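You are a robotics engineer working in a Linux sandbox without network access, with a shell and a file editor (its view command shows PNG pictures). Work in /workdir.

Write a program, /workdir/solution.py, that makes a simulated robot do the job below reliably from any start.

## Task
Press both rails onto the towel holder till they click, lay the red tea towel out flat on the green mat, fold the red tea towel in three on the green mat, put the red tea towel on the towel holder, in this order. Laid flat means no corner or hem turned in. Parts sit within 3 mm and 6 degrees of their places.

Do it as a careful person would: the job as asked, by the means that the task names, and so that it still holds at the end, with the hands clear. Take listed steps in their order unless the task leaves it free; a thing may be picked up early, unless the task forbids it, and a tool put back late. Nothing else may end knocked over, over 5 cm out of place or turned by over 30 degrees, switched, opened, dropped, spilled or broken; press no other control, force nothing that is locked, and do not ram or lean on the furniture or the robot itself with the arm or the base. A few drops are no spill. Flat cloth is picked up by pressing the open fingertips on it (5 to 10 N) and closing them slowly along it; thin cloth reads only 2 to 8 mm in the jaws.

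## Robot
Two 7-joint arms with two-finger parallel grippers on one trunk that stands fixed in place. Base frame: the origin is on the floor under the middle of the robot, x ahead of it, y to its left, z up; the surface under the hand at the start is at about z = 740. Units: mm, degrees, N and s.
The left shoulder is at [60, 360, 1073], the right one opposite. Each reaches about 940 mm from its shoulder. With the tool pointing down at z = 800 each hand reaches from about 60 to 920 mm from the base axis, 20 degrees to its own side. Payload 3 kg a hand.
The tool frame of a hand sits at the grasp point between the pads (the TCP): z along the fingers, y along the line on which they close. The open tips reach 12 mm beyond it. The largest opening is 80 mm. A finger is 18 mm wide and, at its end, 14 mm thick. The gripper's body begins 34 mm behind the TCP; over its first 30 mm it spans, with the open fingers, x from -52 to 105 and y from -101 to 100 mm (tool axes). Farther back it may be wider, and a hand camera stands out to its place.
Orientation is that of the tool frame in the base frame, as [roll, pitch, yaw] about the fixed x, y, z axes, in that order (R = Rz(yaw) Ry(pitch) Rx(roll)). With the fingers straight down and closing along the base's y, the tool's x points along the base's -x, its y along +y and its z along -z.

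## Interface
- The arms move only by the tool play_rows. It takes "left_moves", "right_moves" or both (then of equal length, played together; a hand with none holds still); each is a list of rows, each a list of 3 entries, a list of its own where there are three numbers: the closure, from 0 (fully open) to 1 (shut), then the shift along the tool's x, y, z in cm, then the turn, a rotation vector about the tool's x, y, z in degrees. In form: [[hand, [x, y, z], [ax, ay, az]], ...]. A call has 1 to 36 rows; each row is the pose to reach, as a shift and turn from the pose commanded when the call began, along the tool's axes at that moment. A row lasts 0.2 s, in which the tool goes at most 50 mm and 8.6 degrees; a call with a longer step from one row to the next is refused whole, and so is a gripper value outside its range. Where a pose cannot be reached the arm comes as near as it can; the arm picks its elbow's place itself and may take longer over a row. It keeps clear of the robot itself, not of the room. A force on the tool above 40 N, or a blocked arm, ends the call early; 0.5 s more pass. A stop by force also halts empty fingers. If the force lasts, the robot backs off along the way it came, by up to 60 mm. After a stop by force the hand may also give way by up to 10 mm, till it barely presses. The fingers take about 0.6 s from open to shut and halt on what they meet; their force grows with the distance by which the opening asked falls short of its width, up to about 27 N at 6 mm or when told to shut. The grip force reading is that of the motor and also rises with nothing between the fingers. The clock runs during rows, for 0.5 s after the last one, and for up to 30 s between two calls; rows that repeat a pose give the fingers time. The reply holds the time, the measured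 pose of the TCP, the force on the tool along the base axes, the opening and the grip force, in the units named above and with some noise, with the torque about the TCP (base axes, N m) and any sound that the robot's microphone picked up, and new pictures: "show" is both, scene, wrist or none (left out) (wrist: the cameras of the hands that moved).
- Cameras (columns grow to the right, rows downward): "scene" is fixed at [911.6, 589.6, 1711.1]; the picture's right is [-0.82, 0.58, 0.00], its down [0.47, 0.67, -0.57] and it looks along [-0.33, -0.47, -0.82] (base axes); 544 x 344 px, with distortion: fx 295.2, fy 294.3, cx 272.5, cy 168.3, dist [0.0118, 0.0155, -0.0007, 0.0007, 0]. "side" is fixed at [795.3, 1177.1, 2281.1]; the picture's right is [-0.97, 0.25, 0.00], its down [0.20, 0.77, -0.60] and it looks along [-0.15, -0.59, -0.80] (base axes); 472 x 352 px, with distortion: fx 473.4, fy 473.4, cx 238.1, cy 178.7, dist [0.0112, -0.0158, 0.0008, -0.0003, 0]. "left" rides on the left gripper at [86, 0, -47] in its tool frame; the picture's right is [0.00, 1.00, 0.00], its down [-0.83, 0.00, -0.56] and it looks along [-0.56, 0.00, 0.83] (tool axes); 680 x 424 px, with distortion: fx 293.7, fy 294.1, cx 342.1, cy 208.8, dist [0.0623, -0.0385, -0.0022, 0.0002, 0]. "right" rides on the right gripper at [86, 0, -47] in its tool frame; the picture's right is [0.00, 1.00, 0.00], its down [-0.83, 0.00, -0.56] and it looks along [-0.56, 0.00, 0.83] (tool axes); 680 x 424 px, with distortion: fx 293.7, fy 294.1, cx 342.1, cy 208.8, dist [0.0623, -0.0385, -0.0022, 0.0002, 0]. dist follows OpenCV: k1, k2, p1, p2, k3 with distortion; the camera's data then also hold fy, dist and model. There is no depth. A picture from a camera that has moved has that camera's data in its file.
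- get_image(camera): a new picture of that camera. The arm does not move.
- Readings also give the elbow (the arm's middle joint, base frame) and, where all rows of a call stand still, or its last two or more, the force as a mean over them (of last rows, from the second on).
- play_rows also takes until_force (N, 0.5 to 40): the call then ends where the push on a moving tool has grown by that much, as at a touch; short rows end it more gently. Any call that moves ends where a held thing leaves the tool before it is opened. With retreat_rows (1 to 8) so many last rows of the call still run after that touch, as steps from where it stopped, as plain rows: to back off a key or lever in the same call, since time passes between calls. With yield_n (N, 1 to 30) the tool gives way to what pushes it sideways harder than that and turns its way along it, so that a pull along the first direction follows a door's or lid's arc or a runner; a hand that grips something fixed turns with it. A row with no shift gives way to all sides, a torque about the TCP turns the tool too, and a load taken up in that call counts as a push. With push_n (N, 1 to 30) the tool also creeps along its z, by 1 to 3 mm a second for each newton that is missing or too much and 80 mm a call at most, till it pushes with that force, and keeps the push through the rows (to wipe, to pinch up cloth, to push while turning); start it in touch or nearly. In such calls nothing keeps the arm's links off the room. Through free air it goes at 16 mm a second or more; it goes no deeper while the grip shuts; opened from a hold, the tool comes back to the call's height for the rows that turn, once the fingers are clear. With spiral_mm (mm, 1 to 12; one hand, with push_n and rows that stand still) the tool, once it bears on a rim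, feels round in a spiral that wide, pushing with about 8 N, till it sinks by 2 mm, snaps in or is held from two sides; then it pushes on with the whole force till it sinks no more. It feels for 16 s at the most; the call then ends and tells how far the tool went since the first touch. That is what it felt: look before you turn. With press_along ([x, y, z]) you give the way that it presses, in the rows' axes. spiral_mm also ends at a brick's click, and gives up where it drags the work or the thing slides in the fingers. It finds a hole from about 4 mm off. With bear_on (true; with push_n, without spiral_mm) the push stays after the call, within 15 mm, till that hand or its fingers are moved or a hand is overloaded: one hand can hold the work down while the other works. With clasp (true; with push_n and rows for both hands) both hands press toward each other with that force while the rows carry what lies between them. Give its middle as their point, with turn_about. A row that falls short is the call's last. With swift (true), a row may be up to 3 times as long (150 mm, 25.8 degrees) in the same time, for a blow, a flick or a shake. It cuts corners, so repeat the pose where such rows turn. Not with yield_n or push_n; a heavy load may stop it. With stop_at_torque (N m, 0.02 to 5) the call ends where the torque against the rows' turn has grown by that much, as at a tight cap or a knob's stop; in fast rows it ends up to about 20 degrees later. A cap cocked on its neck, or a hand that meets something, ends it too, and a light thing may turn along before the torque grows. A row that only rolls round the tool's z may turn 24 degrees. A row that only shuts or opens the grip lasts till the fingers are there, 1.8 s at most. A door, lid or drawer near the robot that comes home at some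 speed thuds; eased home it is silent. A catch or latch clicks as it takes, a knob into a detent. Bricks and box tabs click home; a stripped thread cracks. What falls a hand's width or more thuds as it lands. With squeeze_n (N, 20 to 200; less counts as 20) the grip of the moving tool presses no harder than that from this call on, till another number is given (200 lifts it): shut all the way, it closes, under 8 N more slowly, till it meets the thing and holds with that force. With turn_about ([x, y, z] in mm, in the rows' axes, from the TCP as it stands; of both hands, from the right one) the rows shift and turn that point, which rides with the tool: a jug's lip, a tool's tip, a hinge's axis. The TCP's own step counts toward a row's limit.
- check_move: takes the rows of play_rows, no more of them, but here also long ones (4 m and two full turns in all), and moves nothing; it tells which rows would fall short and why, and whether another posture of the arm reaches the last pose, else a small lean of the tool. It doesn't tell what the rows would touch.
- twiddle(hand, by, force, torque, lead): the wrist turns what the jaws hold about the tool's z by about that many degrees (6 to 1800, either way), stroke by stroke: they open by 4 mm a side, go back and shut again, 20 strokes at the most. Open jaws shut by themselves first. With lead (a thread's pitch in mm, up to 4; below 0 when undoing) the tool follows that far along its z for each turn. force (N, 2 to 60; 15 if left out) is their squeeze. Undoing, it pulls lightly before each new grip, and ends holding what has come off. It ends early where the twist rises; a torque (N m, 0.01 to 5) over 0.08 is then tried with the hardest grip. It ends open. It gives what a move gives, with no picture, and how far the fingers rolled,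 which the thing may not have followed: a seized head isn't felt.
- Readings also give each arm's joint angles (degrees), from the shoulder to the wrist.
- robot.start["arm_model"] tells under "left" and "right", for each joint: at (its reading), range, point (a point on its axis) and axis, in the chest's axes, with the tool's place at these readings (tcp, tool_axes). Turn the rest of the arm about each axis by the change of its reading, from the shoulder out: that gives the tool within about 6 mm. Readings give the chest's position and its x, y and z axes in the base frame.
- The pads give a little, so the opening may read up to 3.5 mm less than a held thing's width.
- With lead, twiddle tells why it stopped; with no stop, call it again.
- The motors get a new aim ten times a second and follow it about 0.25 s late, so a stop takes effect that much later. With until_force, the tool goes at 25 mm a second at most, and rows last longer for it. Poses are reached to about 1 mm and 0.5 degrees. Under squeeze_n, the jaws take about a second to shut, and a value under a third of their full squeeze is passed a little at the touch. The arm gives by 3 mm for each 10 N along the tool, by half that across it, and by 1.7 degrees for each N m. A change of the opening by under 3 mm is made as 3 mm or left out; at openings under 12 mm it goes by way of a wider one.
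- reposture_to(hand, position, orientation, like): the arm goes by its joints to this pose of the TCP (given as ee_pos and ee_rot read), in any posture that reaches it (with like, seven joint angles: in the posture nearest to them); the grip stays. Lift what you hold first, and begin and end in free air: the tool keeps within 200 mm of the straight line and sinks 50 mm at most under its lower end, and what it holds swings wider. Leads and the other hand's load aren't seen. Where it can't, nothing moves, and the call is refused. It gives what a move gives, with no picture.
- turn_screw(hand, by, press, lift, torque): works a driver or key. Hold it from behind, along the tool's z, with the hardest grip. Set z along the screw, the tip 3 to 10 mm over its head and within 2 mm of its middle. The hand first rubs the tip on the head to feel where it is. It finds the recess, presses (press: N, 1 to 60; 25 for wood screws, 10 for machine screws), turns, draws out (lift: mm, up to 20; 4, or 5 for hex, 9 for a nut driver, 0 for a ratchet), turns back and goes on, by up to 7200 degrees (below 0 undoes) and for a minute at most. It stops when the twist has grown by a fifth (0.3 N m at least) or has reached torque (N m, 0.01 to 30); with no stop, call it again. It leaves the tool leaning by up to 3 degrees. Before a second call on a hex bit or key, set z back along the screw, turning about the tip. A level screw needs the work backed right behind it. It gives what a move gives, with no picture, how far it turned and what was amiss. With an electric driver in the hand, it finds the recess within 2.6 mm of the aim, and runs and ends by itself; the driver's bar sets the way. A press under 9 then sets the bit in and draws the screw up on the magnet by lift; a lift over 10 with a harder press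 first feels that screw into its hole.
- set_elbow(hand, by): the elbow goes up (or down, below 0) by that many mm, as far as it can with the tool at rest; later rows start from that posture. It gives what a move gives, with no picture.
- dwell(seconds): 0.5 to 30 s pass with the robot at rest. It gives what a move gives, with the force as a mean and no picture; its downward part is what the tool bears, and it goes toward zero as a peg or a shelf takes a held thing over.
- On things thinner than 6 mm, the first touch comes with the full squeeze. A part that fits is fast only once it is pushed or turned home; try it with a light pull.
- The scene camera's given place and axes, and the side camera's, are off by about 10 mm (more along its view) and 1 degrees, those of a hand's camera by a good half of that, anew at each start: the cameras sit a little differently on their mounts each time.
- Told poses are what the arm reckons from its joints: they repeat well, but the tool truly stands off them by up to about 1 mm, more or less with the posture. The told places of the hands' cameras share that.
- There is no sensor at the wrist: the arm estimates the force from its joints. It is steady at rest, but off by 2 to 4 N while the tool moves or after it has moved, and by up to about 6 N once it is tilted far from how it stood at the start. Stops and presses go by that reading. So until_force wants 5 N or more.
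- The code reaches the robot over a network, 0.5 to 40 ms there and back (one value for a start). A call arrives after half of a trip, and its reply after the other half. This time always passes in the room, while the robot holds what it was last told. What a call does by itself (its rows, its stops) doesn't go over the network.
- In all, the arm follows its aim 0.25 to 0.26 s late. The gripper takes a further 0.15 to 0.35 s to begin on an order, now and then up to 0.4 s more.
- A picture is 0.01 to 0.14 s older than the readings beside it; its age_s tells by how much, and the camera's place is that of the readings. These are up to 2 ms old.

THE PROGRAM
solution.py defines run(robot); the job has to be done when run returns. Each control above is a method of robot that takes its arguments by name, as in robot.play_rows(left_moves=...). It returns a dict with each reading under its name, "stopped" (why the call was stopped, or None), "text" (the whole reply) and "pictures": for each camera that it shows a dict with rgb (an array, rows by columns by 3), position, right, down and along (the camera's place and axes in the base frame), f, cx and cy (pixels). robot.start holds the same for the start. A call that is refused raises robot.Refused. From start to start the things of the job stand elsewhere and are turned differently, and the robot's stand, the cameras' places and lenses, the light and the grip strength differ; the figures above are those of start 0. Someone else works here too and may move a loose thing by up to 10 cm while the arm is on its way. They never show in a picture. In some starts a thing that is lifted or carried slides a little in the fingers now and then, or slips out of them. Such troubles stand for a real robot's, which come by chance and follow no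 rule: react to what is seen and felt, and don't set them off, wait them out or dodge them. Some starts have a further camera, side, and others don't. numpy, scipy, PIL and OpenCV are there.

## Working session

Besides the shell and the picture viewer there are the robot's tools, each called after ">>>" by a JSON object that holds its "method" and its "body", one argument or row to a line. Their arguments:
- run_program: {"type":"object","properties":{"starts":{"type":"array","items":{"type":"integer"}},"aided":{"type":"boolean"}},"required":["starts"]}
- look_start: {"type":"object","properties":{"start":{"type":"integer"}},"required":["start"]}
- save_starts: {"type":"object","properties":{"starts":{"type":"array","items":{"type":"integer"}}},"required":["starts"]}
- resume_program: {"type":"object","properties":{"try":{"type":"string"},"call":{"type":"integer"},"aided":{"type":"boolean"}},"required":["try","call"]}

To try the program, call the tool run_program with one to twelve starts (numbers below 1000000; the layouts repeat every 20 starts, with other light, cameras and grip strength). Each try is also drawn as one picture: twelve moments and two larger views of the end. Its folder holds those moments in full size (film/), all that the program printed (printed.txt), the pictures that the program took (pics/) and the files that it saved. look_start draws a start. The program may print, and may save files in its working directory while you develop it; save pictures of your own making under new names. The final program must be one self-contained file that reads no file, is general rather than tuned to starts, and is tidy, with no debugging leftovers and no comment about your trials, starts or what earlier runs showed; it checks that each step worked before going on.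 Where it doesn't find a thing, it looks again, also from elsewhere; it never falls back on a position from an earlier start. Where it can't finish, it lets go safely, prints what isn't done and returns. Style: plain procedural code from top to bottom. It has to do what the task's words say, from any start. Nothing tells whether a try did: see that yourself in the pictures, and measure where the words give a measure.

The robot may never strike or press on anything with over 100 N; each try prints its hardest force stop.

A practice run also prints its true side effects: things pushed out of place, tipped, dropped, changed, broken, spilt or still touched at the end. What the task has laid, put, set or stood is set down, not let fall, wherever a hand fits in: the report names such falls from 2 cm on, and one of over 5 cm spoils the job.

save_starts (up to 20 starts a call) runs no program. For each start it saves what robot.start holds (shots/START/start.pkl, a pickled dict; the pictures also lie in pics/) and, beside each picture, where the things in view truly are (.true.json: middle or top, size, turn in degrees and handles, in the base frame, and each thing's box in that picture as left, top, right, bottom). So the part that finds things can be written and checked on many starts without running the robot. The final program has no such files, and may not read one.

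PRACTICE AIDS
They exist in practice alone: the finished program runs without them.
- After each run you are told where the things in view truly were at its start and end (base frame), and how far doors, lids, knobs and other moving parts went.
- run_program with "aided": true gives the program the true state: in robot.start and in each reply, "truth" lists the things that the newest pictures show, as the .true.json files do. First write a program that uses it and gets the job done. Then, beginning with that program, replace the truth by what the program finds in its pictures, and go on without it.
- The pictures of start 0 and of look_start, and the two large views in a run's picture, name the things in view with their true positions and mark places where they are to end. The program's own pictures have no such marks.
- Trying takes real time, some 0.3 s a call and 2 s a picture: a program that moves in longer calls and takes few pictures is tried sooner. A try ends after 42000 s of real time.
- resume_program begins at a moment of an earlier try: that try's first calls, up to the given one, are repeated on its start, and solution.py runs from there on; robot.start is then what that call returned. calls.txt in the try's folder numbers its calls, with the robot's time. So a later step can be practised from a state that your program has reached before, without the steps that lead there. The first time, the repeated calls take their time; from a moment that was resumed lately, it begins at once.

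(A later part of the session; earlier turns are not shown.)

```bash
cd /workdir; cat src/60_cloth.py | head -c 29000
```

```text
# ---------------------------------------------------------------- handling the towel

def touch_down(robot, poses, opening):
    """Brings the open fingertips down to these poses on the cloth."""
    farthest = max(touch[0] for touch, _ in poses.values())
    above = {hand: (touch + [0, 0, 45 if touch[0] < farthest - 100 else 95], axes, opening)
             for hand, (touch, axes) in poses.items()}
    if not (go(robot, **above) if len(above) == 2 else go_alone(robot, *next(iter(above.items())))):
        return False
    return travel(robot, **{hand: [(touch + [0, 0, rise], axes) for rise in (28, 14, 5, 0)]
                            for hand, (touch, axes) in poses.items()})


def pinch(robot, spots, opening=60):
    """Presses the open fingertips on the cloth and shuts them along it."""
    if not touch_down(robot, pinch_poses(spots)[0], opening):
        return False
    for shares in ((1, 1, 1, 1, 0.8, 0.6, 0.4, 0.2, 0, 0), (0, 0, 0)):
        if play(robot, {hand: [pose(hand) + (opening * share,) for share in shares] for hand in spots}, push_n=8):
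            break
    travel(robot, rest=1, **{hand: [(pose(hand)[0] + [0, 0, 12], pose(hand)[1])] for hand in spots})
    return holds(*spots)


def draw_hem(robot, spots, shifts):
    """Presses the open fingertips on a hem and slides it over the mat, which pulls the ridges out of the towel."""
    lasts, _ = pinch_poses({hand: (xy + shifts[hand], yaw) for hand, (xy, yaw) in spots.items()})
    if touch_down(robot, {hand: (last - at(shifts[hand], 0), axes) for hand, (last, axes) in lasts.items()}, 60):
        longest = max(np.linalg.norm(shift) for shift in shifts.values())
        steps = np.r_[0, 0, 0, np.linspace(0, 1, 6 + int(longest / 14))]
        play(robot, {hand: [(pose(hand)[0] + s * at(shift, 0), pose(hand)[1], 60) for s in steps]
                     for hand, shift in shifts.items()}, push_n=7)
    lift_off(robot, HANDS)


def put_down(robot):
    """Lowers whatever cloth is still held to the table, away from its edge and from the holder, and opens both hands."""
    high = [hand for hand in HANDS if holds(hand) and pose(hand)[0][2] > surface(pose(hand)[0][:2]) + 45]
    if high:
        middle = state['mat']['xy']
        places = np.array([pose(hand)[0] for hand in high])
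        shift = np.array([np.clip(middle[0] + 20, 500, 640) - places[:, 0].mean(), max(middle[1] - 150 - places[:, 1].min(), 0), 0])
        for hand in HANDS:
            if hand not in high and not holds(hand):
                go(robot, **{hand: parked(hand)})
        for step in (40, 20):
            routes = {hand: [leaning(hand, place + shift, yaw_of(pose(hand)[1])),
                             pitched(hand, at(place + shift, TABLE + 28), yaw_of(pose(hand)[1]))]
                      for hand, place in zip(high, places)}
            if max(pose(hand)[0][2] for hand in high) > TABLE + 45:
                travel(robot, step=step, **routes)
                places = np.array([pose(hand)[0] for hand in high])
                shift = np.array([40, 0, 0])
    shut = [hand for hand in HANDS if state['opening'][hand] == 0]
    if shut:
        let_go(robot, shut, 60)


def grip_tip(robot, hand, towel, tip):
    """Pinches the towel as near to a point of its rim as both fingertips fit, and farther in if that fails."""
    for attempt in range(3):
        tip = towel['rim'][np.argmin(np.linalg.norm(towel['rim'] - tip, axis=1))]
        inward = unit(towel['points'][np.linalg.norm(towel['points'] - tip, axis=1) < 60].mean(0) - tip)
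        spot = pinch_spot(towel, hand, tip + (5 + 25 * attempt) * inward, easy_yaw(hand, tip), 75)
        if not spot:
            break
        if pinch(robot, {hand: spot}, opening=56 + 6 * attempt):
            return True
        let_go(robot, [hand], 60)
        towel = spot_towel(look(robot, hand, tip + 60 * inward, 0, 400))
        if not towel:
            break
    return False


def hang_and_trail(robot, hand):
    """Lets the towel hang from one hand, then lays it in a band along the mat; returns where the band begins."""
    middle = state['mat']['xy']
    side, yaw = (1, -70) if hand == 'left' else (-1, 70)
    begin = np.array([np.clip(middle[0] - 20, 470, 570), middle[1] / 2 - 60 if hand == 'left' else 170])
    position, axes = pose(hand)
    high, low = at(begin, 1275), at(begin + [0, side * (510 if hand == 'left' else 290)], 775)
    lifted = at(position, 1050) + 0.3 * at(begin - position[:2], 0)
    route = [(position + [0, 0, 60], axes), leaning(hand, lifted, easy_yaw(hand, lifted)), leaning(hand, high, yaw)]
    if travel(robot, rest=3, **{hand: route}) and holds(hand) and travel(robot, **{hand: [pitched(hand, low, yaw)]}):
        return begin if holds(hand) else None
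    return None


def carry_both(robot, turns, places, **options):
    """Takes both hands through (middle, z, half their distance, yaw), each turned by its own angle from that yaw."""
    route = []
    for middle, z, half, yaw in places:
        tilted = pitchings if z < 800 else leanings
        route.append(easiest({hand: tilted(hand, at(middle + side * half * way(yaw + 90), z), yaw + turns[hand])
                              for hand, side in zip(HANDS, (1, -1))})[0])
    if not travel(robot, **options, **{hand: [poses[hand] for poses in route] for hand in HANDS}):
        return False
    return holds(*HANDS) and all(np.linalg.norm(pose(hand)[0] - route[-1][hand][0]) < 25 for hand in HANDS)


def between_hands():
    """The middle between the hands, half their distance, and the way they face."""
    left, right = pose('left')[0][:2], pose('right')[0][:2]
    return (left + right) / 2, np.linalg.norm(left - right) / 2, nearest_turn(heading(left - right) - 90, 0, 360)


def hang(robot, turns, place, top, widest):
    """Lifts what both hands hold till it hangs free over a place and draws it taut; half its width, or None if it slipped."""
    middle, half, yaw = between_hands()
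    half = min(half, widest - 15)
    if not carry_both(robot, turns, [(middle + s * (place - middle), z, half, yaw * turned) for s, z, turned in
                                     ((0.1, 830, 0.8), (0.45, (top + 860) / 2, 0.4), (0.85, top + 15, 0), (1, top, 0))],
                      step=40, rest=1):
        return None
    slack = carry_both(robot, turns, [(place, top, widest, 0)], step=5, until_force=5)
    return between_hands()[1] - (0 if slack else 3) if holds(*HANDS) else None


def hang_and_lay(robot, turns, widest, hanging, onward):
    """Lets the towel hang from both hands and lays it across the work place, along x or against it.

    The hands come down backward, which makes the flap beyond their pinches fall outward, and then draw the slack out.
    """
    end = work_place() + [onward * SHORT / 2, 0]
    half = hang(robot, turns, end - [onward * (hanging + 50), 0], TABLE + hanging + 55, widest)
    landing = [(end + [onward * along, 0], TABLE + height, half, 0) for along, height in LANDING]
    return bool(half) and carry_both(robot, turns, landing[:1], step=35) and carry_both(robot, turns, landing[1:], step=12)


def lay_flat(robot, onward):
    """Lays the towel down from the long hem whose corners the hands hold."""
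    hang_and_lay(robot, CAMERAS_OUT, LONG / 2 - 8, 225, onward)


def first_tip(towel, hand, attempt):
    """A true corner within the hand's reach; else, and every third time, a tip on another side than before."""
    corners = [corner['xy'] for corner in true_corners(towel) if corner['misfit'] < 18 and attempt % 3 < 2]
    outward = towel['rim'] - towel['xy']
    merit = np.linalg.norm(outward, axis=1) * (attempt % 3 < 2) + 0.3 * outward @ way(90 + 130 * attempt * (hand == 'left'))
    tips = corners + list(towel['rim'][np.argsort(-merit)])
    return next((xy for xy in tips if spare_reach(hand, at(xy, TABLE + 14), down(0, -15)) > 0 and may_press(hand, xy)), None)


def open_out(robot, towel, attempt):
    """Works toward a lie in which a long hem shows.

    Hung by any part and trailed, the towel ends in a corner. Held there too, it hangs folded on the line between
    the hands, and laid down like that it shows other corners with their hems.
    """
    hand = 'left' if towel['xy'][1] > state['mat']['xy'][1] - 120 else 'right'
    if first_tip(towel, hand, attempt) is None:
        hand = HANDS[hand == 'left']
    tip = first_tip(towel, hand, attempt)
    begin = hang_and_trail(robot, hand) if tip is not None and grip_tip(robot, hand, towel, tip) else None
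    towel = hand == 'left' and begin is not None and spot_towel(look(robot, 'right', begin + [0, 110], 0, 400))
    if towel and grip_tip(robot, 'right', towel, towel['rim'][np.argmin(towel['rim'][:, 1])]):
        turns = {hand: nearest_turn(yaw_of(pose(hand)[1]) - between_hands()[2], CAMERAS_OUT[hand], 360) for hand in HANDS}
        hang_and_lay(robot, turns, 240, 245, 1)


def spread_towel(robot, xy):
    """Works the towel till it lies flat on the mat; returns how it lies then."""
    last_way, attempts, lays, open_lays, draws = 0, 0, 0, 0, 0
    for _ in range(40):
        towel = look_at_towel(robot, xy)
        flat = towel and lies_flat(towel, open_lays // 3)
        if not towel or flat and off_mat(towel) < 2:
            return towel
        if state['board']['xy'][1] > clear_place()[1] + 35 and np.linalg.norm(towel['xy'] - state['board']['xy']) > 200:
            if not move_holder(robot, clear_place()):
                break
            continue
        drawing = hem_to_draw(towel, state['mat']['xy'] if flat else work_place(), last_way) if draws < 2 + 2 * flat else None
        hem = choose_hem(towel, last_way) if not drawing and lays < (8 if towel['opened'] > OPEN else 2) else None
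        if drawing:
            draw_hem(robot, *drawing)
            draws += 1
        elif hem:
            spots, last_way = hem
            lays, open_lays, draws = lays + 1, open_lays + (towel['opened'] > OPEN), 0
            if pinch(robot, spots, 56):
                lay_flat(robot, last_way)
        else:
            open_out(robot, towel, attempts)
            last_way, attempts, lays, draws = 0, attempts + 1, 0, 0
        put_down(robot)
        xy = (state['mat']['xy'] if flat and drawing else work_place()) + [20, 20]
    return None


def fold_towel(robot, towel, attempt):
    """Lifts the towel at a third of its length, lays its long end on the mat and the two other thirds back over that."""
    choices = fold_pinches(towel)
    if not choices or not pinch(robot, choices[attempt % len(choices)]):
        return False
    held, _, facing = between_hands()
    onward = -np.sign((towel['xy'] - held) @ way(facing)) * way(0)
    middle = state['mat']['xy']
    hem = middle + [np.clip(520 - middle[0], -50, 50), 80] - LONG / 6 * onward
    half = hang(robot, CAMERAS_OUT, hem - 5 * onward, TABLE + 320, SHORT / 2)
    if not half or not carry_both(robot, CAMERAS_OUT, [(hem + along * onward, TABLE + height, half, 0)
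                                                       for along, height in FOLDING], step=20):
        return False
    here = {hand: pose(hand) for hand in HANDS}
    play(robot, {hand: [(position + at(-onward * shift, rise), axes, 30) for shift, rise in
                        ((0, 0), (13, 1), (26, 2), (38, 3), (47, 20), (47, 60))]
                 for hand, (position, axes) in here.items()})
    return True


def carry_plan(towel):
    """Which end of the folded towel to take and at which yaw, and the way and yaw for laying it on the holder."""
    middle, _, _, angle = outline_box(towel)
    strip = towel['points'][np.abs((towel['points'] - middle) @ way(angle + 90)) < 15] - middle
    board, plans = state['board'], []
    for lead, onward, flip in itertools.product((angle, angle + 180), (board['yaw'], board['yaw'] + 180), (-90, 90)):
        grip = middle + ((strip @ way(lead)).max() - 36) * way(lead)
        begin, end = (board['xy'] + s * way(onward) for s in (-140, 145))
        yaws = [nearest_turn(course + flip, easy_yaw('right', xy), 360) for course, xy in ((lead, grip), (onward, end))]
        strain = max(abs(yaw - easy_yaw('right', xy)) for yaw, xy in zip(yaws, (grip, end)))
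        spare = min(spare_reach('right', at(xy, z), down(0)) for xy, z in
                    ((grip, TABLE + 20), (begin, BOARD_TOP + 265), (end, BOARD_TOP + 20)))
        room = min(room_at_wall(xy, yaws[1]) for xy in (begin, end)) - 10 - 200 * over_rails(grip, yaws[0])[0]
        plans.append((min(spare, 10) + 3 * min(room, 0) - max(strain, 90) - 0.05 * abs(yaws[1] - yaws[0]),
                      (grip, way(lead), yaws[0], way(onward), yaws[1])))
    return max(plans, key=lambda item: item[0])[1]


def scoop(robot, grip, outward, yaw):
    """Pinches the folded towel with one fingertip on the mat just past its end, which turns all layers up between the pads."""
    axes = down(yaw, 0, -2.5 * np.sign(outward @ way(yaw + 90)))
    if not go_alone(robot, 'right', (at(grip, TABLE + 70), axes, 80)):
        return False
    travel(robot, right=[(at(grip, TABLE + z), axes) for z in (45, 33, 24, 17)])
    play(robot, {'right': [pose('right') + (width,) for width in (80, 80, 80, 70, 60, 50, 40, 30, 20, 10, 0, 0)]}, push_n=10)
    travel(robot, step=25, rest=1, right=[(at(grip, TABLE + 30), axes), (at(grip - 25 * outward, TABLE + 100), axes)])
    return holds('right')


def lay_end(robot, xy, onward, yaw):
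    """Draws the held end of the folded towel down to a place, and lets the part between the pads fall onward."""
    z, axes = surface(xy) + 19, down(yaw, 8)
    route = [(at(xy - back * onward, z + rise), down(yaw, pitch)) for back, rise, pitch in ((45, 40, 0), (12, 14, 5), (0, 0, 8))]
    if not travel(robot, step=25, rest=1, right=route) or not holds('right'):
        return False
    play(robot, {'right': [(at(xy + on * onward, z + rise), axes, width) for on, rise, width in
                           ((0, 0, 70), (4, 1, 70), (12, 2, 70), (20, 3, 70), (20, 3, 70), (26, 18, 70), (42, 28, 70), (50, 70, 70))]})
    return True


def carry_stack(robot, towel):
    """Lifts the folded towel by one end and draws it onto the holder between the rails; False if it slipped."""
    grip, outward, yaw, onward, last_yaw = carry_plan(towel)
    if not scoop(robot, grip, outward, yaw):
        return False
    if not 3.3 < gap('right') < 7:
        lay_end(robot, grip + 5 * outward, outward, yaw)
        return False
    middle, end = towel['xy'], state['board']['xy'] + 92 * onward
    top, begin = BAR_HEIGHT + 275, end - 228 * onward
    route = [(at(middle, top - 70), yaw)]
    route += [(at(middle + s * (begin - middle), top), yaw + s * (last_yaw - yaw)) for s in np.sin(np.linspace(0, np.pi / 2, 21)) ** 2]
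    route += [(at(begin, BOARD_TOP + 265), last_yaw)]
    if not travel(robot, step=35, rest=5, right=[leaning('right', place, turn) for place, turn in route]) or not holds('right'):
        return False
    travel(robot, step=25, right=[(at(begin + 12 * onward, BOARD_TOP + 222), down(last_yaw))])
    return lay_end(robot, end, onward, last_yaw)
```

```bash
cd /workdir; cat src/90_run.py; cat build.sh; ls dev; cat dev/cells.py; cat dev/towels.py; cat dev/story.py; cat dev/off.py
```

```text
# ---------------------------------------------------------------- the job

def stow_towel(robot, towel):
    """Slides the holder back beside the folded towel and lays that on it; returns how the towel lies then."""
    short = max(state['home'][1] + holder_reach()[1] + 20 - towel['rim'][:, 1].min(), 0)
    if not move_holder(robot, state['home'] + short * unit(state['board']['xy'] - state['home'])):
        return None
    for _ in range(3):
        towel = look_at_towel(robot, towel['xy'], 'right')
        if not towel or not lies_folded(towel) or off_mat(towel) > 30:
            break
        carried = carry_stack(robot, towel)
        put_down(robot)
        if carried:
            look_at_holder(robot)
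            return look_at_towel(robot, state['board']['xy'], 'right', BOARD_TOP + 6)
    return towel


def do_job(robot):
    """Goes through the steps in their order; returns what is left undone, or None."""
    if not survey(robot):
        return 'the mat or the holder was not found, so nothing was begun'
    if not mount_rails(robot):
        return 'the rails are not both clicked on; the towel was not begun'
    if not move_holder(robot, clear_place()):
        return 'the holder could not be slid clear of the mat; the towel was not begun'
    undone, xy = 'the towel is not folded in three and on the holder', state['mat']['xy'] + [0, MAT[1] / 2]
    for attempt in range(5):
        towel = spread_towel(robot, xy)
        if not towel:
            undone = 'the towel is not laid flat, folded or on the holder'
            break
        folded = fold_towel(robot, towel, attempt)
        put_down(robot)
        xy = state['mat']['xy']
        towel = folded and look_at_towel(robot, xy + [0, 60])
        if towel and lies_folded(towel) and off_mat(towel) < 2:
            towel = stow_towel(robot, towel)
            if not towel:
                break
            if lies_folded(towel, 25) and on_holder(towel):
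                undone = None
                break
            xy = towel['xy']
    astray = np.linalg.norm(state['board']['xy'] - state['home']) > 35
    if (astray or state['popped']) and not move_holder(robot, state['home'] if astray else state['board']['xy']):
        return (undone + '; ' if undone else '') + 'the holder is not back in its place with both rails on'
    return undone


def run(robot):
    state.clear()
    state.update(readings=robot.start, opening={hand: 80 for hand in HANDS}, clicks=0, clicked=set(), popped=False,
                 rails=[], tints={}, mount={hand: np.zeros(6) for hand in HANDS})
    try:
        undone = do_job(robot)
    except robot.Refused as refusal:
        undone = f'the job broke off at a refused move ({refusal})'
    put_down(robot)
    go(robot, **{hand: parked(hand) for hand in HANDS})
    print(f'Not done: {undone}.' if undone else 'Done: both rails clicked on, the towel folded in three and on the holder.')
#!/bin/bash
# build.sh [dev [run-file]]
cd /workdir
if [ "$1" = dev ]; then
  { cat src/[1-8]*.py; cat ${2:-src/90_run.py}; echo "TRACE = 'survey look_at_holder take_bar mount_rail stand_up draw_from_wall slide_holder pull_plan look_at_towel hem_to_draw draw_hem move_holder choose_hem pinch grip_tip grip_corner take_other_end hang_and_trail hang hang_and_lay open_out lay_flat fold_towel lies_flat lies_folded scoop lay_end carry_stack stow_towel on_holder do_job'.split()"; cat dev/hooks.py; } > solution.py
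else cat src/[1-9]*.py > solution.py; fi
python3 -m py_compile solution.py && wc -l solution.py
after.py
allv.py
base.py
body_carry.py
body_carry_across.py
body_carry_along.py
body_catch.py
body_film.py
body_lay.py
body_plough1.py
body_press.py
body_pull.py
body_push_carry.py
body_rub.py
body_seat.py
cam.py
carry_view.py
cells.py
choose.py
close.py
corpus.py
edit.py
fake.py
hooks.py
landed.py
layouts.py
lays.py
laystats.py
mk.py
mont.py
mont2.py
off.py
peeks.py
persist.py
short.sh
src_013
src_020
src_044
src_045
src_050
src_054
story.py
strip.py
towels.py
# cells.py run cols step start:n,n,... 
import sys; B=sys.argv[1:]
src=open('/workdir/dev/towels.py').read().split("if __name__")[0]; exec(src)
ims=[]
for a in B[3:]:
    s,ns=a.split(':')
    for n in ns.split(','):
        for k in (range(int(n.split('-')[0]),int(n.split('-')[1])+1) if '-' in n else [int(n)]): ims.append(cell(f'{B[0]}_start{s}',k,float(B[2])))
grid_of(ims,int(B[1]))
# towels.py run [first] [count] [cols]: plan views of every towel photo
import sys; A=sys.argv[1:]
exec(open('/workdir/dev/off.py').read())
def planrgb(v, lo, hi, step):
    g = plan_grid(lo, hi, step); v['f32'] = np.asarray(v['rgb'], np.float32)
    im = np.nan_to_num(plan(v, 'f32', g, TABLE + 2))[::-1, ::-1, ::-1]
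    return np.ascontiguousarray(np.clip(im * 1.25, 0, 255).astype(np.uint8))
def cell(run, n, step=2.7):
    v = V(run, n); m = state['mat']['xy']; lo, hi = m + [-240, -330], m + [260, 480]
    im = planrgb(v, lo, hi, step); px = lambda p: (int((hi[1] - p[1]) / step), int((hi[0] - p[0]) / step))
    tw = T(v, 'red tea towel') if v['truth'] else []
    if tw:
        for k, c in enumerate(tw[0]['own_corners']): cv2.putText(im, str(k), (px(c)[0] - 4, px(c)[1] + 4), 0, .45, (255, 255, 0), 1)
    cv2.putText(im, f"{run.split('start')[1]}:{n} {tw[0]['lies_open'] if tw else ''}", (3, 14), 0, .5, (0, 255, 255), 1)
    return im
if __name__ == '__main__':
    ims = []
    for run in A[0].split(','):
        L = open(f'/workdir/runs/{run}/log.txt').read(); L = L[max(L.find('look_at_towel'), 0):]
        ns = [int(x) for x in re.findall(r'photo v(\d+)', L)]
        a = int(A[1]) if len(A) > 1 else 0; c = int(A[2]) if len(A) > 2 else 99
        ims += [cell(run, n) for n in ns[a:a + c]]
    grid_of(ims, int(A[3]) if len(A) > 3 else 5)
import glob,re,sys,ast
for f in sorted(glob.glob('/workdir/runs/%s_*/log.txt'%sys.argv[1])):
    L=open(f).read().splitlines(); out=[]; last=''
    for i,l in enumerate(L):
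        m=re.search(r'photo v(\d+) \w+ call \d+ ?([\d.]+)?',l)
        if m: last='%s:%s'%(m.group(1),(m.group(2) or '')[1:])
        t=l.split()[1] if len(l.split())>1 else ''
        if '< look_at_towel' in l: out.append('['+last+']')
        elif '> open_out' in l: out.append('O')
        elif '< grip_corner' in l: out.append('c' if 'None' not in l.split('grip_corner')[1][:6] else '-')
        elif '< grip_tip' in l: out.append('t' if 'True' in l else 't!')
        elif '< hang_and_trail' in l: out.append('T!' if 'None' in l else 'T')
        elif '< hang_and_lay' in l: out.append('L' if 'True' in l else 'L!')
        elif '> lay_flat' in l: out.append('F'+('+' if '(1' in l else '<'))
        elif '> draw_hem' in l: out.append('D')
        elif '> fold_towel' in l: out.append('FOLD@'+t)
        elif '> carry_stack' in l: out.append('CARRY')
        elif '> move_holder' in l: out.append('MOVE@'+t)
        elif '< pinch False' in l: out.append('p!')
        elif '! call' in l and 'stopped' in l and 'until_force' not in l: out.append('STOP'+re.search(r'call (\d+)',l).group(1))
    print(f.split('/')[-2],' '.join(out)); print()
import pickle, glob, time, sys, os, re
exec(''.join(open(f).read() for f in sorted(glob.glob('/workdir/src/[1-8]*.py'))))
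np.set_printoptions(precision=1, suppress=True)
def V(run, n, keep=False):
    d = pickle.load(open(f'/workdir/runs/{run}/v{n:02d}.pkl', 'rb'))
    if not keep: state.update(d['state'])
    v = make_view(d['pic'], d['hand'], *d['pose'], d['gap']); v['truth'] = d['truth']; v['pose'] = d['pose']; return v
def T(v, name): return [x for x in v['truth'] if x['name'] == name]
def grid_of(ims, cols, w=None):
    if w: ims = [cv2.resize(i, (w, int(w * ims[0].shape[0] / ims[0].shape[1])), interpolation=cv2.INTER_AREA) for i in ims]
    while len(ims) % cols: ims.append(ims[0] * 0)
    cv2.imwrite('/tmp/a.png', np.vstack([np.hstack(ims[i:i + cols]) for i in range(0, len(ims), cols)]))
def shown(v, tag=''):
    im = np.array(v['rgb'][..., ::-1]); im[np.isnan(v['tint'])] //= 2; cv2.putText(im, tag, (4, 24), 0, .9, (0, 255, 255), 2); return im
```

```bash
cd /workdir; python3 dev/story.py 054; ls runs | tail -30
```

```text
054_start80 STOP59 MOVE@430 [14:.21] O t T t L [16:.51] F< L [20:.5] F+ L [24:.37] O t T t L [26:.57] F< L [30:.67] D [31:.94] F+ L [34:.8] D [35:.99] D [36:.0] FOLD@4234 [37:.43] [38:.43] O p! p! t T t L [42:.57] F< L [46:.71] F+ L [49:.78]

054_start81 MOVE@210 [14:.25] O t T t L [16:.56] F< L [20:.79] D [21:.98] FOLD@1647 [22:.35] MOVE@2088 [24:.35] CARRY [26:.31]

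054_start82 MOVE@208 [14:.23] O t T t L [16:.52] F< L [20:.83] D [21:.89] F+ L [24:.66] D [25:.69] D [26:.68] F< L [29:.78] D [30:.0] FOLD@2849 [31:.36] MOVE@3323 [34:.36] CARRY [36:.33] [37:.33] O t T [38:.17] MOVE@4105 [42:.17] O STOP211 t T t L [44:.33] O t T t L [46:.4] F< L [50:.5]

054_start83 MOVE@203 [14:.22] O t! [16:.22] O t! [18:.22] O t! [20:.22] O t! [22:.22] O t! [24:.22] O t T t L [26:.35] p! [27:.35] STOP98 p! [28:.36] O p! t T p! t L! [33:.19] O t T t L [35:.31] O t T t L [37:.48] F< L [41:.43] O t T t L [44:.4] F< L [48:.34] O t T

054_start84 MOVE@230 [14:.25] O t T t L [16:.43] F< L [20:.33] F+ L [23:.43] O t T t L [26:.39] F< L [30:.29] O STOP137 p! STOP140 STOP142 p! STOP145 p! t! [35:.29] O t T t L [38:.37] F< L [42:.38] O p! p! p! t! [47:.38] O t T t L [49:.52] F< L [52:.61] F+ L [55:.76] F< L [59:.71] D [60:.82] D [61:.75]

054_start86 MOVE@212 [16:.23] O t T t L [18:.51] F< L [22:.5] F< L [26:.38] O p! t T t L [29:.55] O t T t L [31:.44] F< L [35:.51] F+ L [38:.45] O t T t L [41:.39] F< L [45:.42] F+ L [48:.36] O t T t

054_start88 MOVE@230 [14:.24] O t T t L [16:.54] F< L [20:.55] STOP88 F+ L [23:.49] O t T t L [26:.42] O t T t L [28:.45] O t T t L! [31:.21] O t T t L [33:.37] O STOP190 t T t L [35:.34] O t T t L

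054_start89 MOVE@202 [21:.25] O t T t L [23:.39] O t T t L [25:.56] F< L [28:.71] D [29:.71] D [30:.72] F+ L [33:.83] D [34:.97] D [35:.99] FOLD@3764 [36:.35] MOVE@4087 [39:.35] CARRY [40:.32] CARRY [42:.31]

054_start90 MOVE@205 [13:.24] O t T p! p! p! t! [19:.25] O t T t L [21:.55] F< L [25:.63] O t T t L [27:.33] O t T t L [30:.31] O t T p! p! p! t! [36:.22] O t T t L [38:.54] F< L [42:.56] F+ L [46:.43] O t T t L [48:.58] F<

054_start93 MOVE@202 [14:.27] O t T t L [16:.51] F< L [20:.7] F+ L [23:.65] D [24:.96] D [25:.97] FOLD@2246 [26:.36] MOVE@2664 [28:.36] CARRY [30:.31]

054_start94 STOP17 MOVE@268 [17:.24] O t T t L [19:.51] F< L [23:.4] O STOP98 p! p! p! t! [28:.4] O t T t L [31:.55] O t T STOP149 t L [33:.62] F< L [37:.5] F< L [41:.38] O t T t L [43:.5] F< L [47:.56] F+ L [51:.39] O t T t L [53:.55] F< L

054_start99 MOVE@240 [14:.25] O t T t L [16:.27] F< L! [20:.3] O t T [21:.25] O t T t L [23:.34] O t T t L [25:.48] F< L [29:.55] O t T t L [32:.46] F< L [36:.44] O p! t T t L [39:.42] F< L [43:.32] O t T

047_start14
048_start14
049_start14
050_start61
050_start63
050_start65
050_start67
050_start68
050_start71
050_start72
050_start74
050_start75
050_start76
050_start77
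050_start78
051_start76
052_start76
053_start14
054_start80
054_start81
054_start82
054_start83
054_start84
054_start86
054_start88
054_start89
054_start90
054_start93
054_start94
054_start99
```

```bash
cd /workdir; python3 dev/story.py 050; cat dev/hooks.py; diff dev/src_050/60_cloth.py src/60_cloth.py
```

```text
050_start61 MOVE@245 [14:.25] O t T t L [16:.49] F< L [19:.77] D [20:.91] D [21:.91] F+ L [24:.89] D [25:.96] D [26:.97] F< L [29:.88] D [30:.89] F+ L [33:.9] D [34:.9] D [35:.93] F< L [38:.75] D [39:.84] F+ L [42:.79] D [43:.82] F< L [46:.8] D [47:.86] F+ L [50:.8] D [51:.84] F< L [54:.81] D [55:.85] F+ L [58:.88] D [59:.9] D [60:.93] O t T t L [62:.54] O t T

050_start63 MOVE@224 [14:.22] O t T t L [16:.57] F< L [19:.52] F+ L [22:.48] O t T p! t L [25:.48] F+ L [28:.68] F< L [31:.88] D [32:.94] F+ L [35:.77] D [36:.94] STOP173 F< L [39:.85] STOP186 F+ L [42:.77] D [43:.88] F< L [46:.93] D [47:.94] F+ L [50:.8] D [51:.88] STOP245 p! [52:.88] D [53:.91] F+ L [56:.77] D [57:.89] STOP278 p! [58:.88] D [59:.91] O t T t L [61:.57] F<

050_start65 MOVE@201 [14:.2] O t T t L [16:.45] O t T t L [18:.56] F< L [21:.69] F+ L [24:.76] D [25:.89] STOP117 p! [26:.89] F+ L [29:.87] D [30:.89] F< L [33:.86] D [34:.98] FOLD@3485 [35:.36] MOVE@3818 [37:.36] CARRY [39:.31] [40:.31] O t T [41:.19] MOVE@4277 [44:.19] O t T p! p! p! t! [50:.2] O t T t L [52:.29] O t T t L [54:.38] F< L

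050_start67 MOVE@296 [14:.2] O t T t L [16:.36] O t T t L [18:.32] O t T t L [20:.19] O t T t L [22:.21] O t T t L [24:.45] O t T t L [26:.52] F< L [29:.62] F+ L [32:.52] O t T t L [34:.58] F< L [37:.9] D

050_start68 MOVE@271 [14:.24] O t T t L [16:.52] F< L [19:.88] D [20:.89] F+ L [23:.76] D [24:.8] F< L [27:.77] F+ L [30:.64] F< L [33:.85] D [34:.89] D [35:.93] F+ L [38:.74] D [39:.79] F< L [42:.78] D [43:.85] F+ L [46:.65] F< L [49:.75] D [50:.79] F+ L [53:.79] D [54:.87] O t T t L [56:.47] O t T t L

050_start71 MOVE@225 [14:.24] O t T t L [17:.54] F< L [20:.74] D [21:.74] F+ L [24:.94] D [25:.99] FOLD@2092 [26:.34] MOVE@2510 [28:.34] CARRY [30:.32]

050_start72 MOVE@231 [14:.26] O t T t L [17:.52] F< L [20:.7] F+ L [23:.53] O t T t L [25:.56] F< L [28:.38] O t T t L [30:.42] F< L [33:.4] F+ L [36:.6] O t T t L [38:.44] F+ L [41:.43] STOP206 F< L [44:.65] F+ L [47:.67] F< L [50:.88] STOP247 F< L [53:.81] D [54:.81]

050_start74 MOVE@558 [15:.24] O t T t L [17:.4] O t T t L [19:.5] F< L [22:.75] F+ L [25:.9] D [26:.91] F< L [29:.91] D [30:.94] D [31:.98] F+ L [34:.8] D [35:.81] F< L [38:.97] D [39:.99] F+ L [42:.83] D [43:.89] F< L [46:.99] D [47:.99] D [48:.99] F+ L [51:.84] D [52:.88] F< L [55:.99] F+ L [58:.84] D [59:.9] O t T

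050_start75 STOP29 MOVE@269 [16:.24] O t T t L [19:.48] F+ L [22:.57] F< L [25:.44] O t T t L [27:.33] O t T t L [29:.51] F< L [32:.75] D [33:.96] D [34:.98] FOLD@4014 [35:.33] MOVE@4198 [37:.33] CARRY [39:.32]

050_start76 MOVE@240 [14:.23] O t T t L [17:.55] F< L [20:.82] D [21:.88] F+ L [24:.83] D [25:.99] FOLD@1936 [26:.35] MOVE@2400 [28:.35] CARRY [30:.31] [31:.31] O t T [32:.2] MOVE@3417 [34:.2] O t T t L [36:.37] O t T t L [38:.62] F< L [41:.91] F+ L [44:.79] D [45:.88] STOP230 p! [46:.88] p! [47:.81] D STOP246 [48:.82] D STOP252 [49:.82] STOP258 STOP259 F< L! [52:.32] O t T t L [55:.28] O

050_start77 STOP17 STOP27 STOP57 MOVE@788 [32:.27] O t T t L [35:.5] F+ L [38:.61] F< L [41:.67] F+ L [44:.62] O t T t L [46:.49] p! [47:.49] O t T t L [49:.41] O t T t L [51:.53] F< L! [55:.19] O t T t L [58:.27] O t T t L

050_start78 STOP28 MOVE@270 [16:.23] O STOP59 t T t L [19:.46] F< L [22:.42] STOP93 p! [23:.42] O t T t L [26:.55] p! [28:.56] O t T t L [31:.48] F< L [34:.43] O t T t L [37:.35] F< L [40:.62] STOP200 F< L [43:.6] O p! t T t L [47:.48] STOP241 F< L [50:.49] O t T t L [53:.59] F< L



# ======== development hooks (not part of the final program)
import pickle as _pk, time as _tm, functools as _ft, traceback as _tb
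_D = {'n': 0, 'depth': 0, 't0': _tm.time()}
def _fmt(x, d=0):
    if isinstance(x, np.ndarray): return str(np.round(x, 1).tolist()) if x.size < 8 else '<a>'
    if isinstance(x, (float, np.floating)): return ('%.2f' if abs(x) < 2 else '%.1f') % x
    if isinstance(x, dict): return '{' + ' '.join('%s:%s' % (k, _fmt(v, d + 1)) for k, v in x.items() if k not in ('grid', 'mask', 'rim', 'points', 'level', 'stripes', 'paleness', 'size', 'edge', 'swell', 'ends')) + '}'
    if isinstance(x, (list, tuple)): return '(' + ' '.join(_fmt(v, d + 1) for v in x) + ')'
    return str(x) if isinstance(x, (str, int, bool, np.bool_, type(None), np.integer)) else ''
def _log(*a):
    with open('log.txt', 'a') as f: f.write('%6.1f %4d ' % (state.get('readings', {}).get('time_s', 0), _tm.time() - _D['t0']) + '  ' * _D['depth'] + ' '.join(map(str, a)) + '\n')
def _trace(name):
    fn = globals()[name]
    @_ft.wraps(fn)
    def w(*a, **k):
        _log('>', name, _fmt(a[1:])[:170]); _D['depth'] += 1
        try: r = fn(*a, **k)
        finally: _D['depth'] -= 1
        _log('<', name, _fmt(r)[:260], 'w', gap('left'), gap('right')); return r
    globals()[name] = w
for _n in TRACE:
    if _n in globals(): _trace(_n)
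_play = play
def play(robot, rows, **o):
    r = _play(robot, rows, **o); R = state['readings']; _D['calls'] = _D.get('calls', 0) + 1
    odd = [l[:150] for l in R['text'].splitlines() if l.startswith('heard') or 'short' in l or 'reach' in l]
    miss = max(np.linalg.norm(pose(h)[0] - p[-1][0]) for h, p in rows.items())
    with open('joints.txt', 'a') as f:
        for h in rows: f.write('%d %s %s yaw %d tilt %d q %s elbow %s w %s\n' % (_D['calls'], h[0], np.round(pose(h)[0]).astype(int).tolist(), yaw_of(pose(h)[1]), np.degrees(np.arccos(min(-pose(h)[1][2, 2], 1))), np.round(R[h + '_joint angles']).astype(int).tolist(), np.round(R[h + '_elbow']).astype(int).tolist(), gap(h)))
    if odd or R['stopped'] or miss > 14 or 'push_n' in o:
        _log('! call', _D['calls'], o, *['%s %s F%s w%s' % (h[0], _fmt(pose(h)[0]), _fmt(np.array(R[h + '_contact_force'])), gap(h)) for h in rows], 'miss %.0f' % miss, (R['stopped'] or '')[:90], odd)
    return r
def photo(robot, hand):
    r = robot.get_image(camera=hand); pic = r['pictures'][hand]; _D['n'] += 1; _D['calls'] = _D.get('calls', 0) + 1
    keep = {k: v for k, v in state.items() if k != 'readings'}
    _pk.dump(dict(pic=pic, hand=hand, pose=pose(hand), gap=gap(hand), truth=r.get('truth'), state=keep), open('v%02d.pkl' % _D['n'], 'wb'))
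    T = [t for t in r.get('truth') or [] if t['name'] == 'red tea towel']
    _log('photo', 'v%02d' % _D['n'], hand, 'call', _D['calls'], *([T[0].get('lies_open'), np.array(T[0].get('own_corners', [])).astype(int).tolist()] if T else []))
    return make_view(pic, hand, *pose(hand), gap(hand))
_run = run
def run(robot):
    _D['t0'] = _tm.time()
    try: _run(robot)
    except Exception: _log(_tb.format_exc()); print(_tb.format_exc()[-400:])
def peek(robot, tag, cam='scene'):
    r = robot.get_image(camera=cam); _D['calls'] = _D.get('calls', 0) + 1; _D['p'] = _D.get('p', 0) + 1
    cv2.imwrite('p%02d.png' % _D['p'], r['pictures'][cam]['rgb'][..., ::-1])
    T = [t for t in r.get('truth') or [] if t['name'] == 'red tea towel']
    _log('peek p%02d' % _D['p'], tag, 'call', _D['calls'], 'w', gap('left'), gap('right'), *([T[0].get('lies_open'), np.array(T[0].get('own_corners', [])).astype(int).tolist()] if T else []))
class Late(Exception): pass
LIMIT = globals().get('LIMIT', 5400)
_play2 = play
def play(robot, rows, **o):
    if _tm.time() - _D['t0'] > LIMIT: raise Late()
    return _play2(robot, rows, **o)
_raise = raise_elbow
def raise_elbow(robot, hand):
    before = state['readings']; _raise(robot, hand)
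    if state['readings'] is not before:
        _D['calls'] = _D.get('calls', 0) + 1
        _log('! elbow', hand, _fmt(pose(hand)[0]), before[hand + '_elbow'], state['readings'][hand + '_elbow'])
_unroll = unroll
def unroll(robot, hand, *a):
    before = state['readings'][hand + '_joint angles']; r = _unroll(robot, hand, *a)
    if r: _D['calls'] = _D.get('calls', 0) + 1
    if r or abs(before[4]) > 115: _log('! unroll', hand, r, before, state['readings'][hand + '_joint angles'])
    return r
_hl2 = hang_and_lay
def hang_and_lay(robot, *a):
    r = _hl2(robot, *a)
    if a[1] < 240 and globals().get('CLOSE', True): photo(robot, 'left'); photo(robot, 'right')
    return r
18,19c18,20
<     play(robot, {hand: [pose(hand) + (opening * share,) for share in (1, 1, 1, 1, 0.8, 0.6, 0.4, 0.2, 0, 0)] for hand in spots},
<          push_n=8)
---
>     for shares in ((1, 1, 1, 1, 0.8, 0.6, 0.4, 0.2, 0, 0), (0, 0, 0)):
>         if play(robot, {hand: [pose(hand) + (opening * share,) for share in shares] for hand in spots}, push_n=8):
>             break
28c29,30
<         steps = np.r_[0, 0, 0, 0, np.linspace(0.05, 1, 9), 1]
---
>         longest = max(np.linalg.norm(shift) for shift in shifts.values())
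>         steps = np.r_[0, 0, 0, np.linspace(0, 1, 6 + int(longest / 14))]
118,123c120,121
< def hang_and_lay(robot, turns, widest, hanging, end, onward):
<     """Lets the towel hang from both hands and lays it along x till they are at `end`, or as far on as it needs."""
<     begin = np.array([np.clip(end[0] - onward * (hanging + 35), max(340, state['mat']['xy'][0] - FRONT + 10), 850), end[1]])
<     end = np.array([max(end[0], begin[0] + hanging), end[1]]) if onward > 0 else end
<     half = hang(robot, turns, begin, TABLE + hanging + 55, widest)
<     return bool(half) and carry_both(robot, turns, [(end, TABLE + height, half, 0) for height in LANDING], step=35)
---
> def hang_and_lay(robot, turns, widest, hanging, onward):
>     """Lets the towel hang from both hands and lays it across the work place, along x or against it.
124a123,128
>     The hands come down backward, which makes the flap beyond their pinches fall outward, and then draw the slack out.
>     """
>     end = work_place() + [onward * SHORT / 2, 0]
>     half = hang(robot, turns, end - [onward * (hanging + 50), 0], TABLE + hanging + 55, widest)
>     landing = [(end + [onward * along, 0], TABLE + height, half, 0) for along, height in LANDING]
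>     return bool(half) and carry_both(robot, turns, landing[:1], step=35) and carry_both(robot, turns, landing[1:], step=12)
126,127d129
< def lay_flat(robot, onward):
<     """Lays the towel on the mat from the long hem whose corners the hands hold.
129,136c131,133
<     The fingertips open pressed on it, the inner one standing still, so that the outer one draws the pinched cloth flat.
<     """
<     middle = state['mat']['xy']
<     if hang_and_lay(robot, CAMERAS_OUT, LONG / 2 - 8, 225, np.array([max(middle[0] + onward * 55, 375), middle[1]]), onward):
<         steps = [(0, 0)] * 4 + [(7, 14), (14, 28), (21, 42), (28, 56), (34, 56), (40, 56), (46, 56), (46, 56)]
<         play(robot, {hand: [(pose(hand)[0] + [onward * shift, 0, 0], pose(hand)[1], opening) for shift, opening in steps]
<                      for hand in HANDS}, push_n=6)
<         lift_off(robot, HANDS)
---
> def lay_flat(robot, onward):
>     """Lays the towel down from the long hem whose corners the hands hold."""
>     hang_and_lay(robot, CAMERAS_OUT, LONG / 2 - 8, 225, onward)
145c142
<     return next((xy for xy in tips if spare_reach(hand, at(xy, TABLE + 14), down(0, -15)) > 0), tips[0])
---
>     return next((xy for xy in tips if spare_reach(hand, at(xy, TABLE + 14), down(0, -15)) > 0 and may_press(hand, xy)), None)
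154,156c151,155
<     middle = state['mat']['xy']
<     hand = 'left' if towel['xy'][1] > middle[1] - 120 else 'right'
<     begin = hang_and_trail(robot, hand) if grip_tip(robot, hand, towel, first_tip(towel, hand, attempt)) else None
---
>     hand = 'left' if towel['xy'][1] > state['mat']['xy'][1] - 120 else 'right'
>     if first_tip(towel, hand, attempt) is None:
>         hand = HANDS[hand == 'left']
>     tip = first_tip(towel, hand, attempt)
>     begin = hang_and_trail(robot, hand) if tip is not None and grip_tip(robot, hand, towel, tip) else None
160c159
<         hang_and_lay(robot, turns, 240, 245, np.array([max(middle[0] + 90, 620), middle[1] / 2 + 30]), 1)
---
>         hang_and_lay(robot, turns, 240, 245, 1)
168c167,168
<         if not towel or lies_flat(towel, open_lays // 3):
---
>         flat = towel and lies_flat(towel, open_lays // 3)
>         if not towel or flat and off_mat(towel) < 2:
174,175c174,175
<         drawing = hem_to_draw(towel, last_way) if draws < 2 else None
<         hem = choose_hem(towel, last_way) if not drawing and lays < (10 if towel['opened'] > OPEN else 2) else None
---
>         drawing = hem_to_draw(towel, state['mat']['xy'] if flat else work_place(), last_way) if draws < 2 + 2 * flat else None
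>         hem = choose_hem(towel, last_way) if not drawing and lays < (8 if towel['opened'] > OPEN else 2) else None
188c188
<         xy = state['mat']['xy'] + [20, 20 if drawing or hem else 50]
---
>         xy = (state['mat']['xy'] if flat and drawing else work_place()) + [20, 20]
```

```bash
cd /workdir; python3 dev/cells.py 054 4 1.9 81:16,20 82:16,20 93:16,20 80:16,20 86:18,22 88:16,20
```

```text
(no output)
```

View /tmp/a.png

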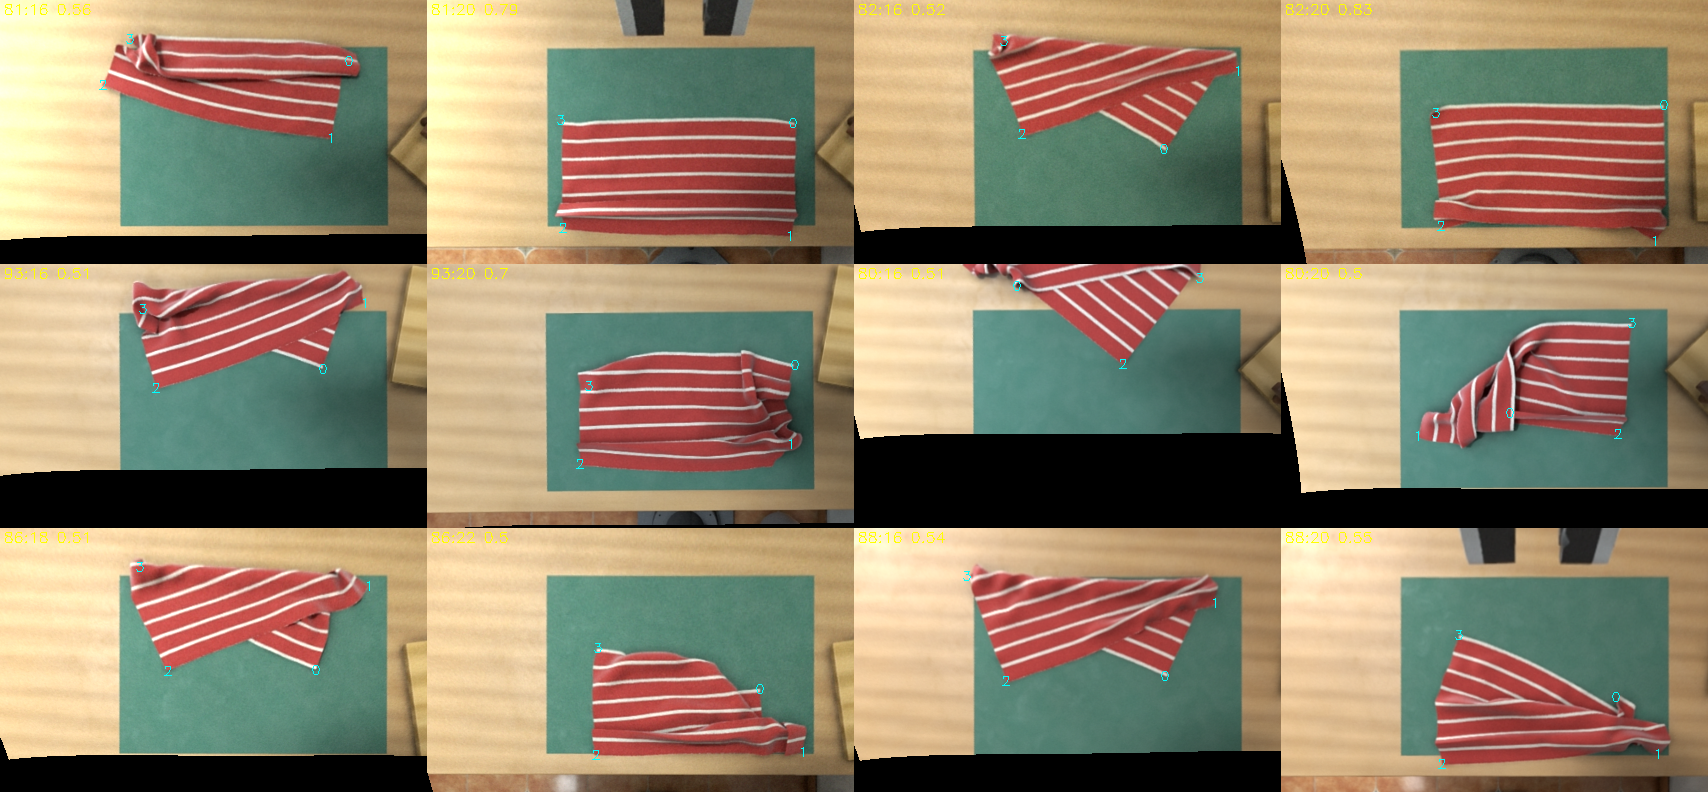

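```bash
cd /workdir; sed -n '/look_at_towel/,$p' runs/054_start86/log.txt | head -70 | cut -c1-260; sed -i 's/lo, hi = m + \[-240, -330\], m + \[260, 480\]/lo, hi = np.array([310, m[1] - 330]), np.array([850, m[1] + 480])/' dev/towels.py
```

```text
  99.5  357   > look_at_towel ([619.6, 151.7])
 102.5  367     photo v15 left call 56 0.23 [[651, 248, 741], [679, 159, 764], [537, 316, 742], [695, 393, 741]]
 104.2  374     photo v16 left call 58 0.23 [[651, 248, 741], [679, 159, 764], [537, 316, 742], [695, 393, 741]]
 104.2  374   < look_at_towel {xy:[624.7, 283.0] opened:0.20 cut_off:False} w 13.8 14.0
 104.2  374   > lies_flat (0)
 104.2  374   < lies_flat False w 13.8 14.0
 104.2  374   > hem_to_draw ([619.6, -103.3] 0)
 104.2  374   < hem_to_draw None w 13.8 14.0
 104.2  374   > choose_hem (0)
 104.2  374   < choose_hem None w 13.8 14.0
 104.2  374   > open_out ({xy:[624.7, 283.0] opened:0.20 cut_off:False} 0)
 104.2  374     > grip_tip (left {xy:[624.7, 283.0] opened:0.20 cut_off:False} [696.3, 392.5])
 104.2  374       > pinch ({left:([668.6, 361.7] -42.1)})
 117.0  489         ! call 61 {'push_n': 8} l [670.4, 360.8, 754.4] F[-0.8, -0.1, 8.4] w4.4 miss 2  []
 118.0  499       < pinch True w 3.9 14.0
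 118.0  499     < grip_tip True w 3.9 14.0
 118.0  499     > hang_and_trail (left)
 126.5  589     < hang_and_trail [570.0, -111.7] w 3.9 14.0
 129.3  641     photo v17 right call 66 0.34 [[544, 168, 741], [544, 24, 741], [546, 376, 741], [578, 407, 749]]
 129.3  641     > grip_tip (right {xy:[540.1, 243.6] opened:0.33 cut_off:True} [544.6, 28.7])
 129.3  641       > pinch ({right:([539.6, 67.7] 38.7)})
 141.1  883         ! call 69 {'push_n': 8} r [541.1, 68.0, 754.3] F[0.6, -2.4, 8.7] w3.1 miss 1  []
 142.0  900       < pinch True w 3.9 3.1
 142.0  900     < grip_tip True w 3.9 3.1
 142.0  900     > hang_and_lay ({left:-64.6 right:44.1} 240 245 1)
 142.0  900       > hang ({left:-64.6 right:44.1} [464.6, -103.3] 1040.0 240)
 148.0 1000         ! call 72 {'until_force': 5} l [464.2, 98.4, 1039.2] F[0.2, -2.9, 0.4] w4.2 r [464.2, -305.8, 1039.7] F[0.4, 2.6, 1.1] w3.4 miss 38 stopped in row 9 (right hand): the force on the tool changed by as much as was asked; the  []
 148.0 1000       < hang 199.1 w 4.2 3.4
 153.3 1089     < hang_and_lay True w 4.2 3.1
 153.3 1089   < open_out None w 4.2 3.1
 156.2 1130   > look_at_towel ([639.6, -83.3])
 159.3 1143     photo v18 left call 78 0.51 [[609, -222, 748], [769, -323, 741], [607, 59, 747], [804, 111, 741]]
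 159.3 1143   < look_at_towel {xy:[724.7, -76.3] opened:0.49 cut_off:False} w 14.3 14.0
 159.3 1143   > lies_flat (0)
 159.3 1143   < lies_flat False w 14.3 14.0
 159.3 1143   > hem_to_draw ([619.6, -103.3] 0)
 159.3 1143   < hem_to_draw None w 14.3 14.0
 159.3 1143   > choose_hem (0)
 159.3 1143   < choose_hem ({left:([652.1, 66.2] -68.5) right:([754.1, -235.3] 112.5)} -1.00) w 14.3 14.0
 159.3 1143   > pinch ({left:([652.1, 66.2] -68.5) right:([754.1, -235.3] 112.5)} 56)
 178.7 1391     ! call 81 {'push_n': 8} l [653.2, 65.5, 754.1] F[3.3, 0.8, 7.7] w3.1 r [754.6, -235.3, 755.5] F[-1.3, 0.3, 7.9] w4.2 miss 3  []
 179.7 1413   < pinch True w 3.1 4.2
 179.7 1413   > lay_flat (-1.00)
 179.7 1413     > hang_and_lay ({left:-90 right:90} 217.0 225 -1.00)
 179.7 1413       > hang ({left:-90 right:90} [754.6, -103.3] 1020.0 217.0)
 183.8 1491         ! call 84 {'until_force': 5} l [754.3, 71.3, 1019.6] F[1.2, -3.8, -0.3] w3.1 r [755.3, -276.0, 1020.1] F[1.0, 1.9, -0.6] w4.2 miss 44 stopped in row 5 (right hand): the force on the tool changed by as much as was asked; the  []
 183.8 1491       < hang 170.7 w 3.1 4.2
 189.0 1578     < hang_and_lay True w 3.1 4.2
 189.0 1580     photo v19 left call 87 0.47 [[572, -258, 741], [447, -326, 780], [450, 73, 741], [655, 54, 741]]
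 189.0 1582     photo v20 right call 88 0.47 [[572, -258, 741], [446, -326, 780], [450, 73, 741], [655, 54, 741]]
 189.0 1582   < lay_flat None w 3.1 4.2
 195.8 1645   > look_at_towel ([639.6, -83.3])
 199.3 1658     photo v21 left call 92 0.5 [[573, -256, 743], [453, -337, 741], [447, 57, 744], [650, 53, 741]]
 200.6 1665     photo v22 left call 94 0.5 [[573, -256, 743], [453, -337, 741], [447, 57, 744], [650, 53, 741]]
 200.6 1665   < look_at_towel {xy:[533.5, -102.4] opened:0.47 cut_off:False} w 14.0 14.0
 200.6 1665   > lies_flat (0)
 200.6 1665   < lies_flat False w 14.0 14.0
 200.6 1665   > hem_to_draw ([619.6, -103.3] -1.00)
 200.6 1665   < hem_to_draw None w 14.0 14.0
 200.6 1665   > choose_hem (-1.00)
 200.6 1666   < choose_hem ({left:([491.6, 48.2] -91.2) right:([491.6, -250.3] 91.0)} -1.00) w 14.0 14.0
 200.6 1666   > pinch ({left:([491.6, 48.2] -91.2) right:([491.6, -250.3] 91.0)} 56)
 214.7 1869     ! call 97 {'push_n': 8} l [494.3, 47.6, 758.2] F[1.0, 1.0, 9.7] w7.5 r [492.8, -249.6, 755.0] F[0.4, -0.7, 3.7] w15.1 miss 3  []
 215.6 1892   < pinch True w 4.4 14.8
 215.6 1892   > lay_flat (-1.00)
 215.6 1892     > hang_and_lay ({left:-90 right:90} 217.0 225 -1.00)
 215.6 1892       > hang ({left:-90 right:90} [754.6, -103.3] 1020.0 217.0)
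 220.1 1959         ! call 100 {'until_force': 5} l [754.6, 51.4, 1018.2] F[-0.1, -2.3, 0.4] w4.2 r [754.5, -258.8, 1018.9] F[-0.5, 1.9, 0.3] w14.3 miss 62 stopped in row 4 (right hand): the force on the tool changed by as much as was asked; the  []
 220.1 1959       < hang 152.1 w 4.2 14.3
 225.2 2082     < hang_and_lay True w 4.2 14.3
```

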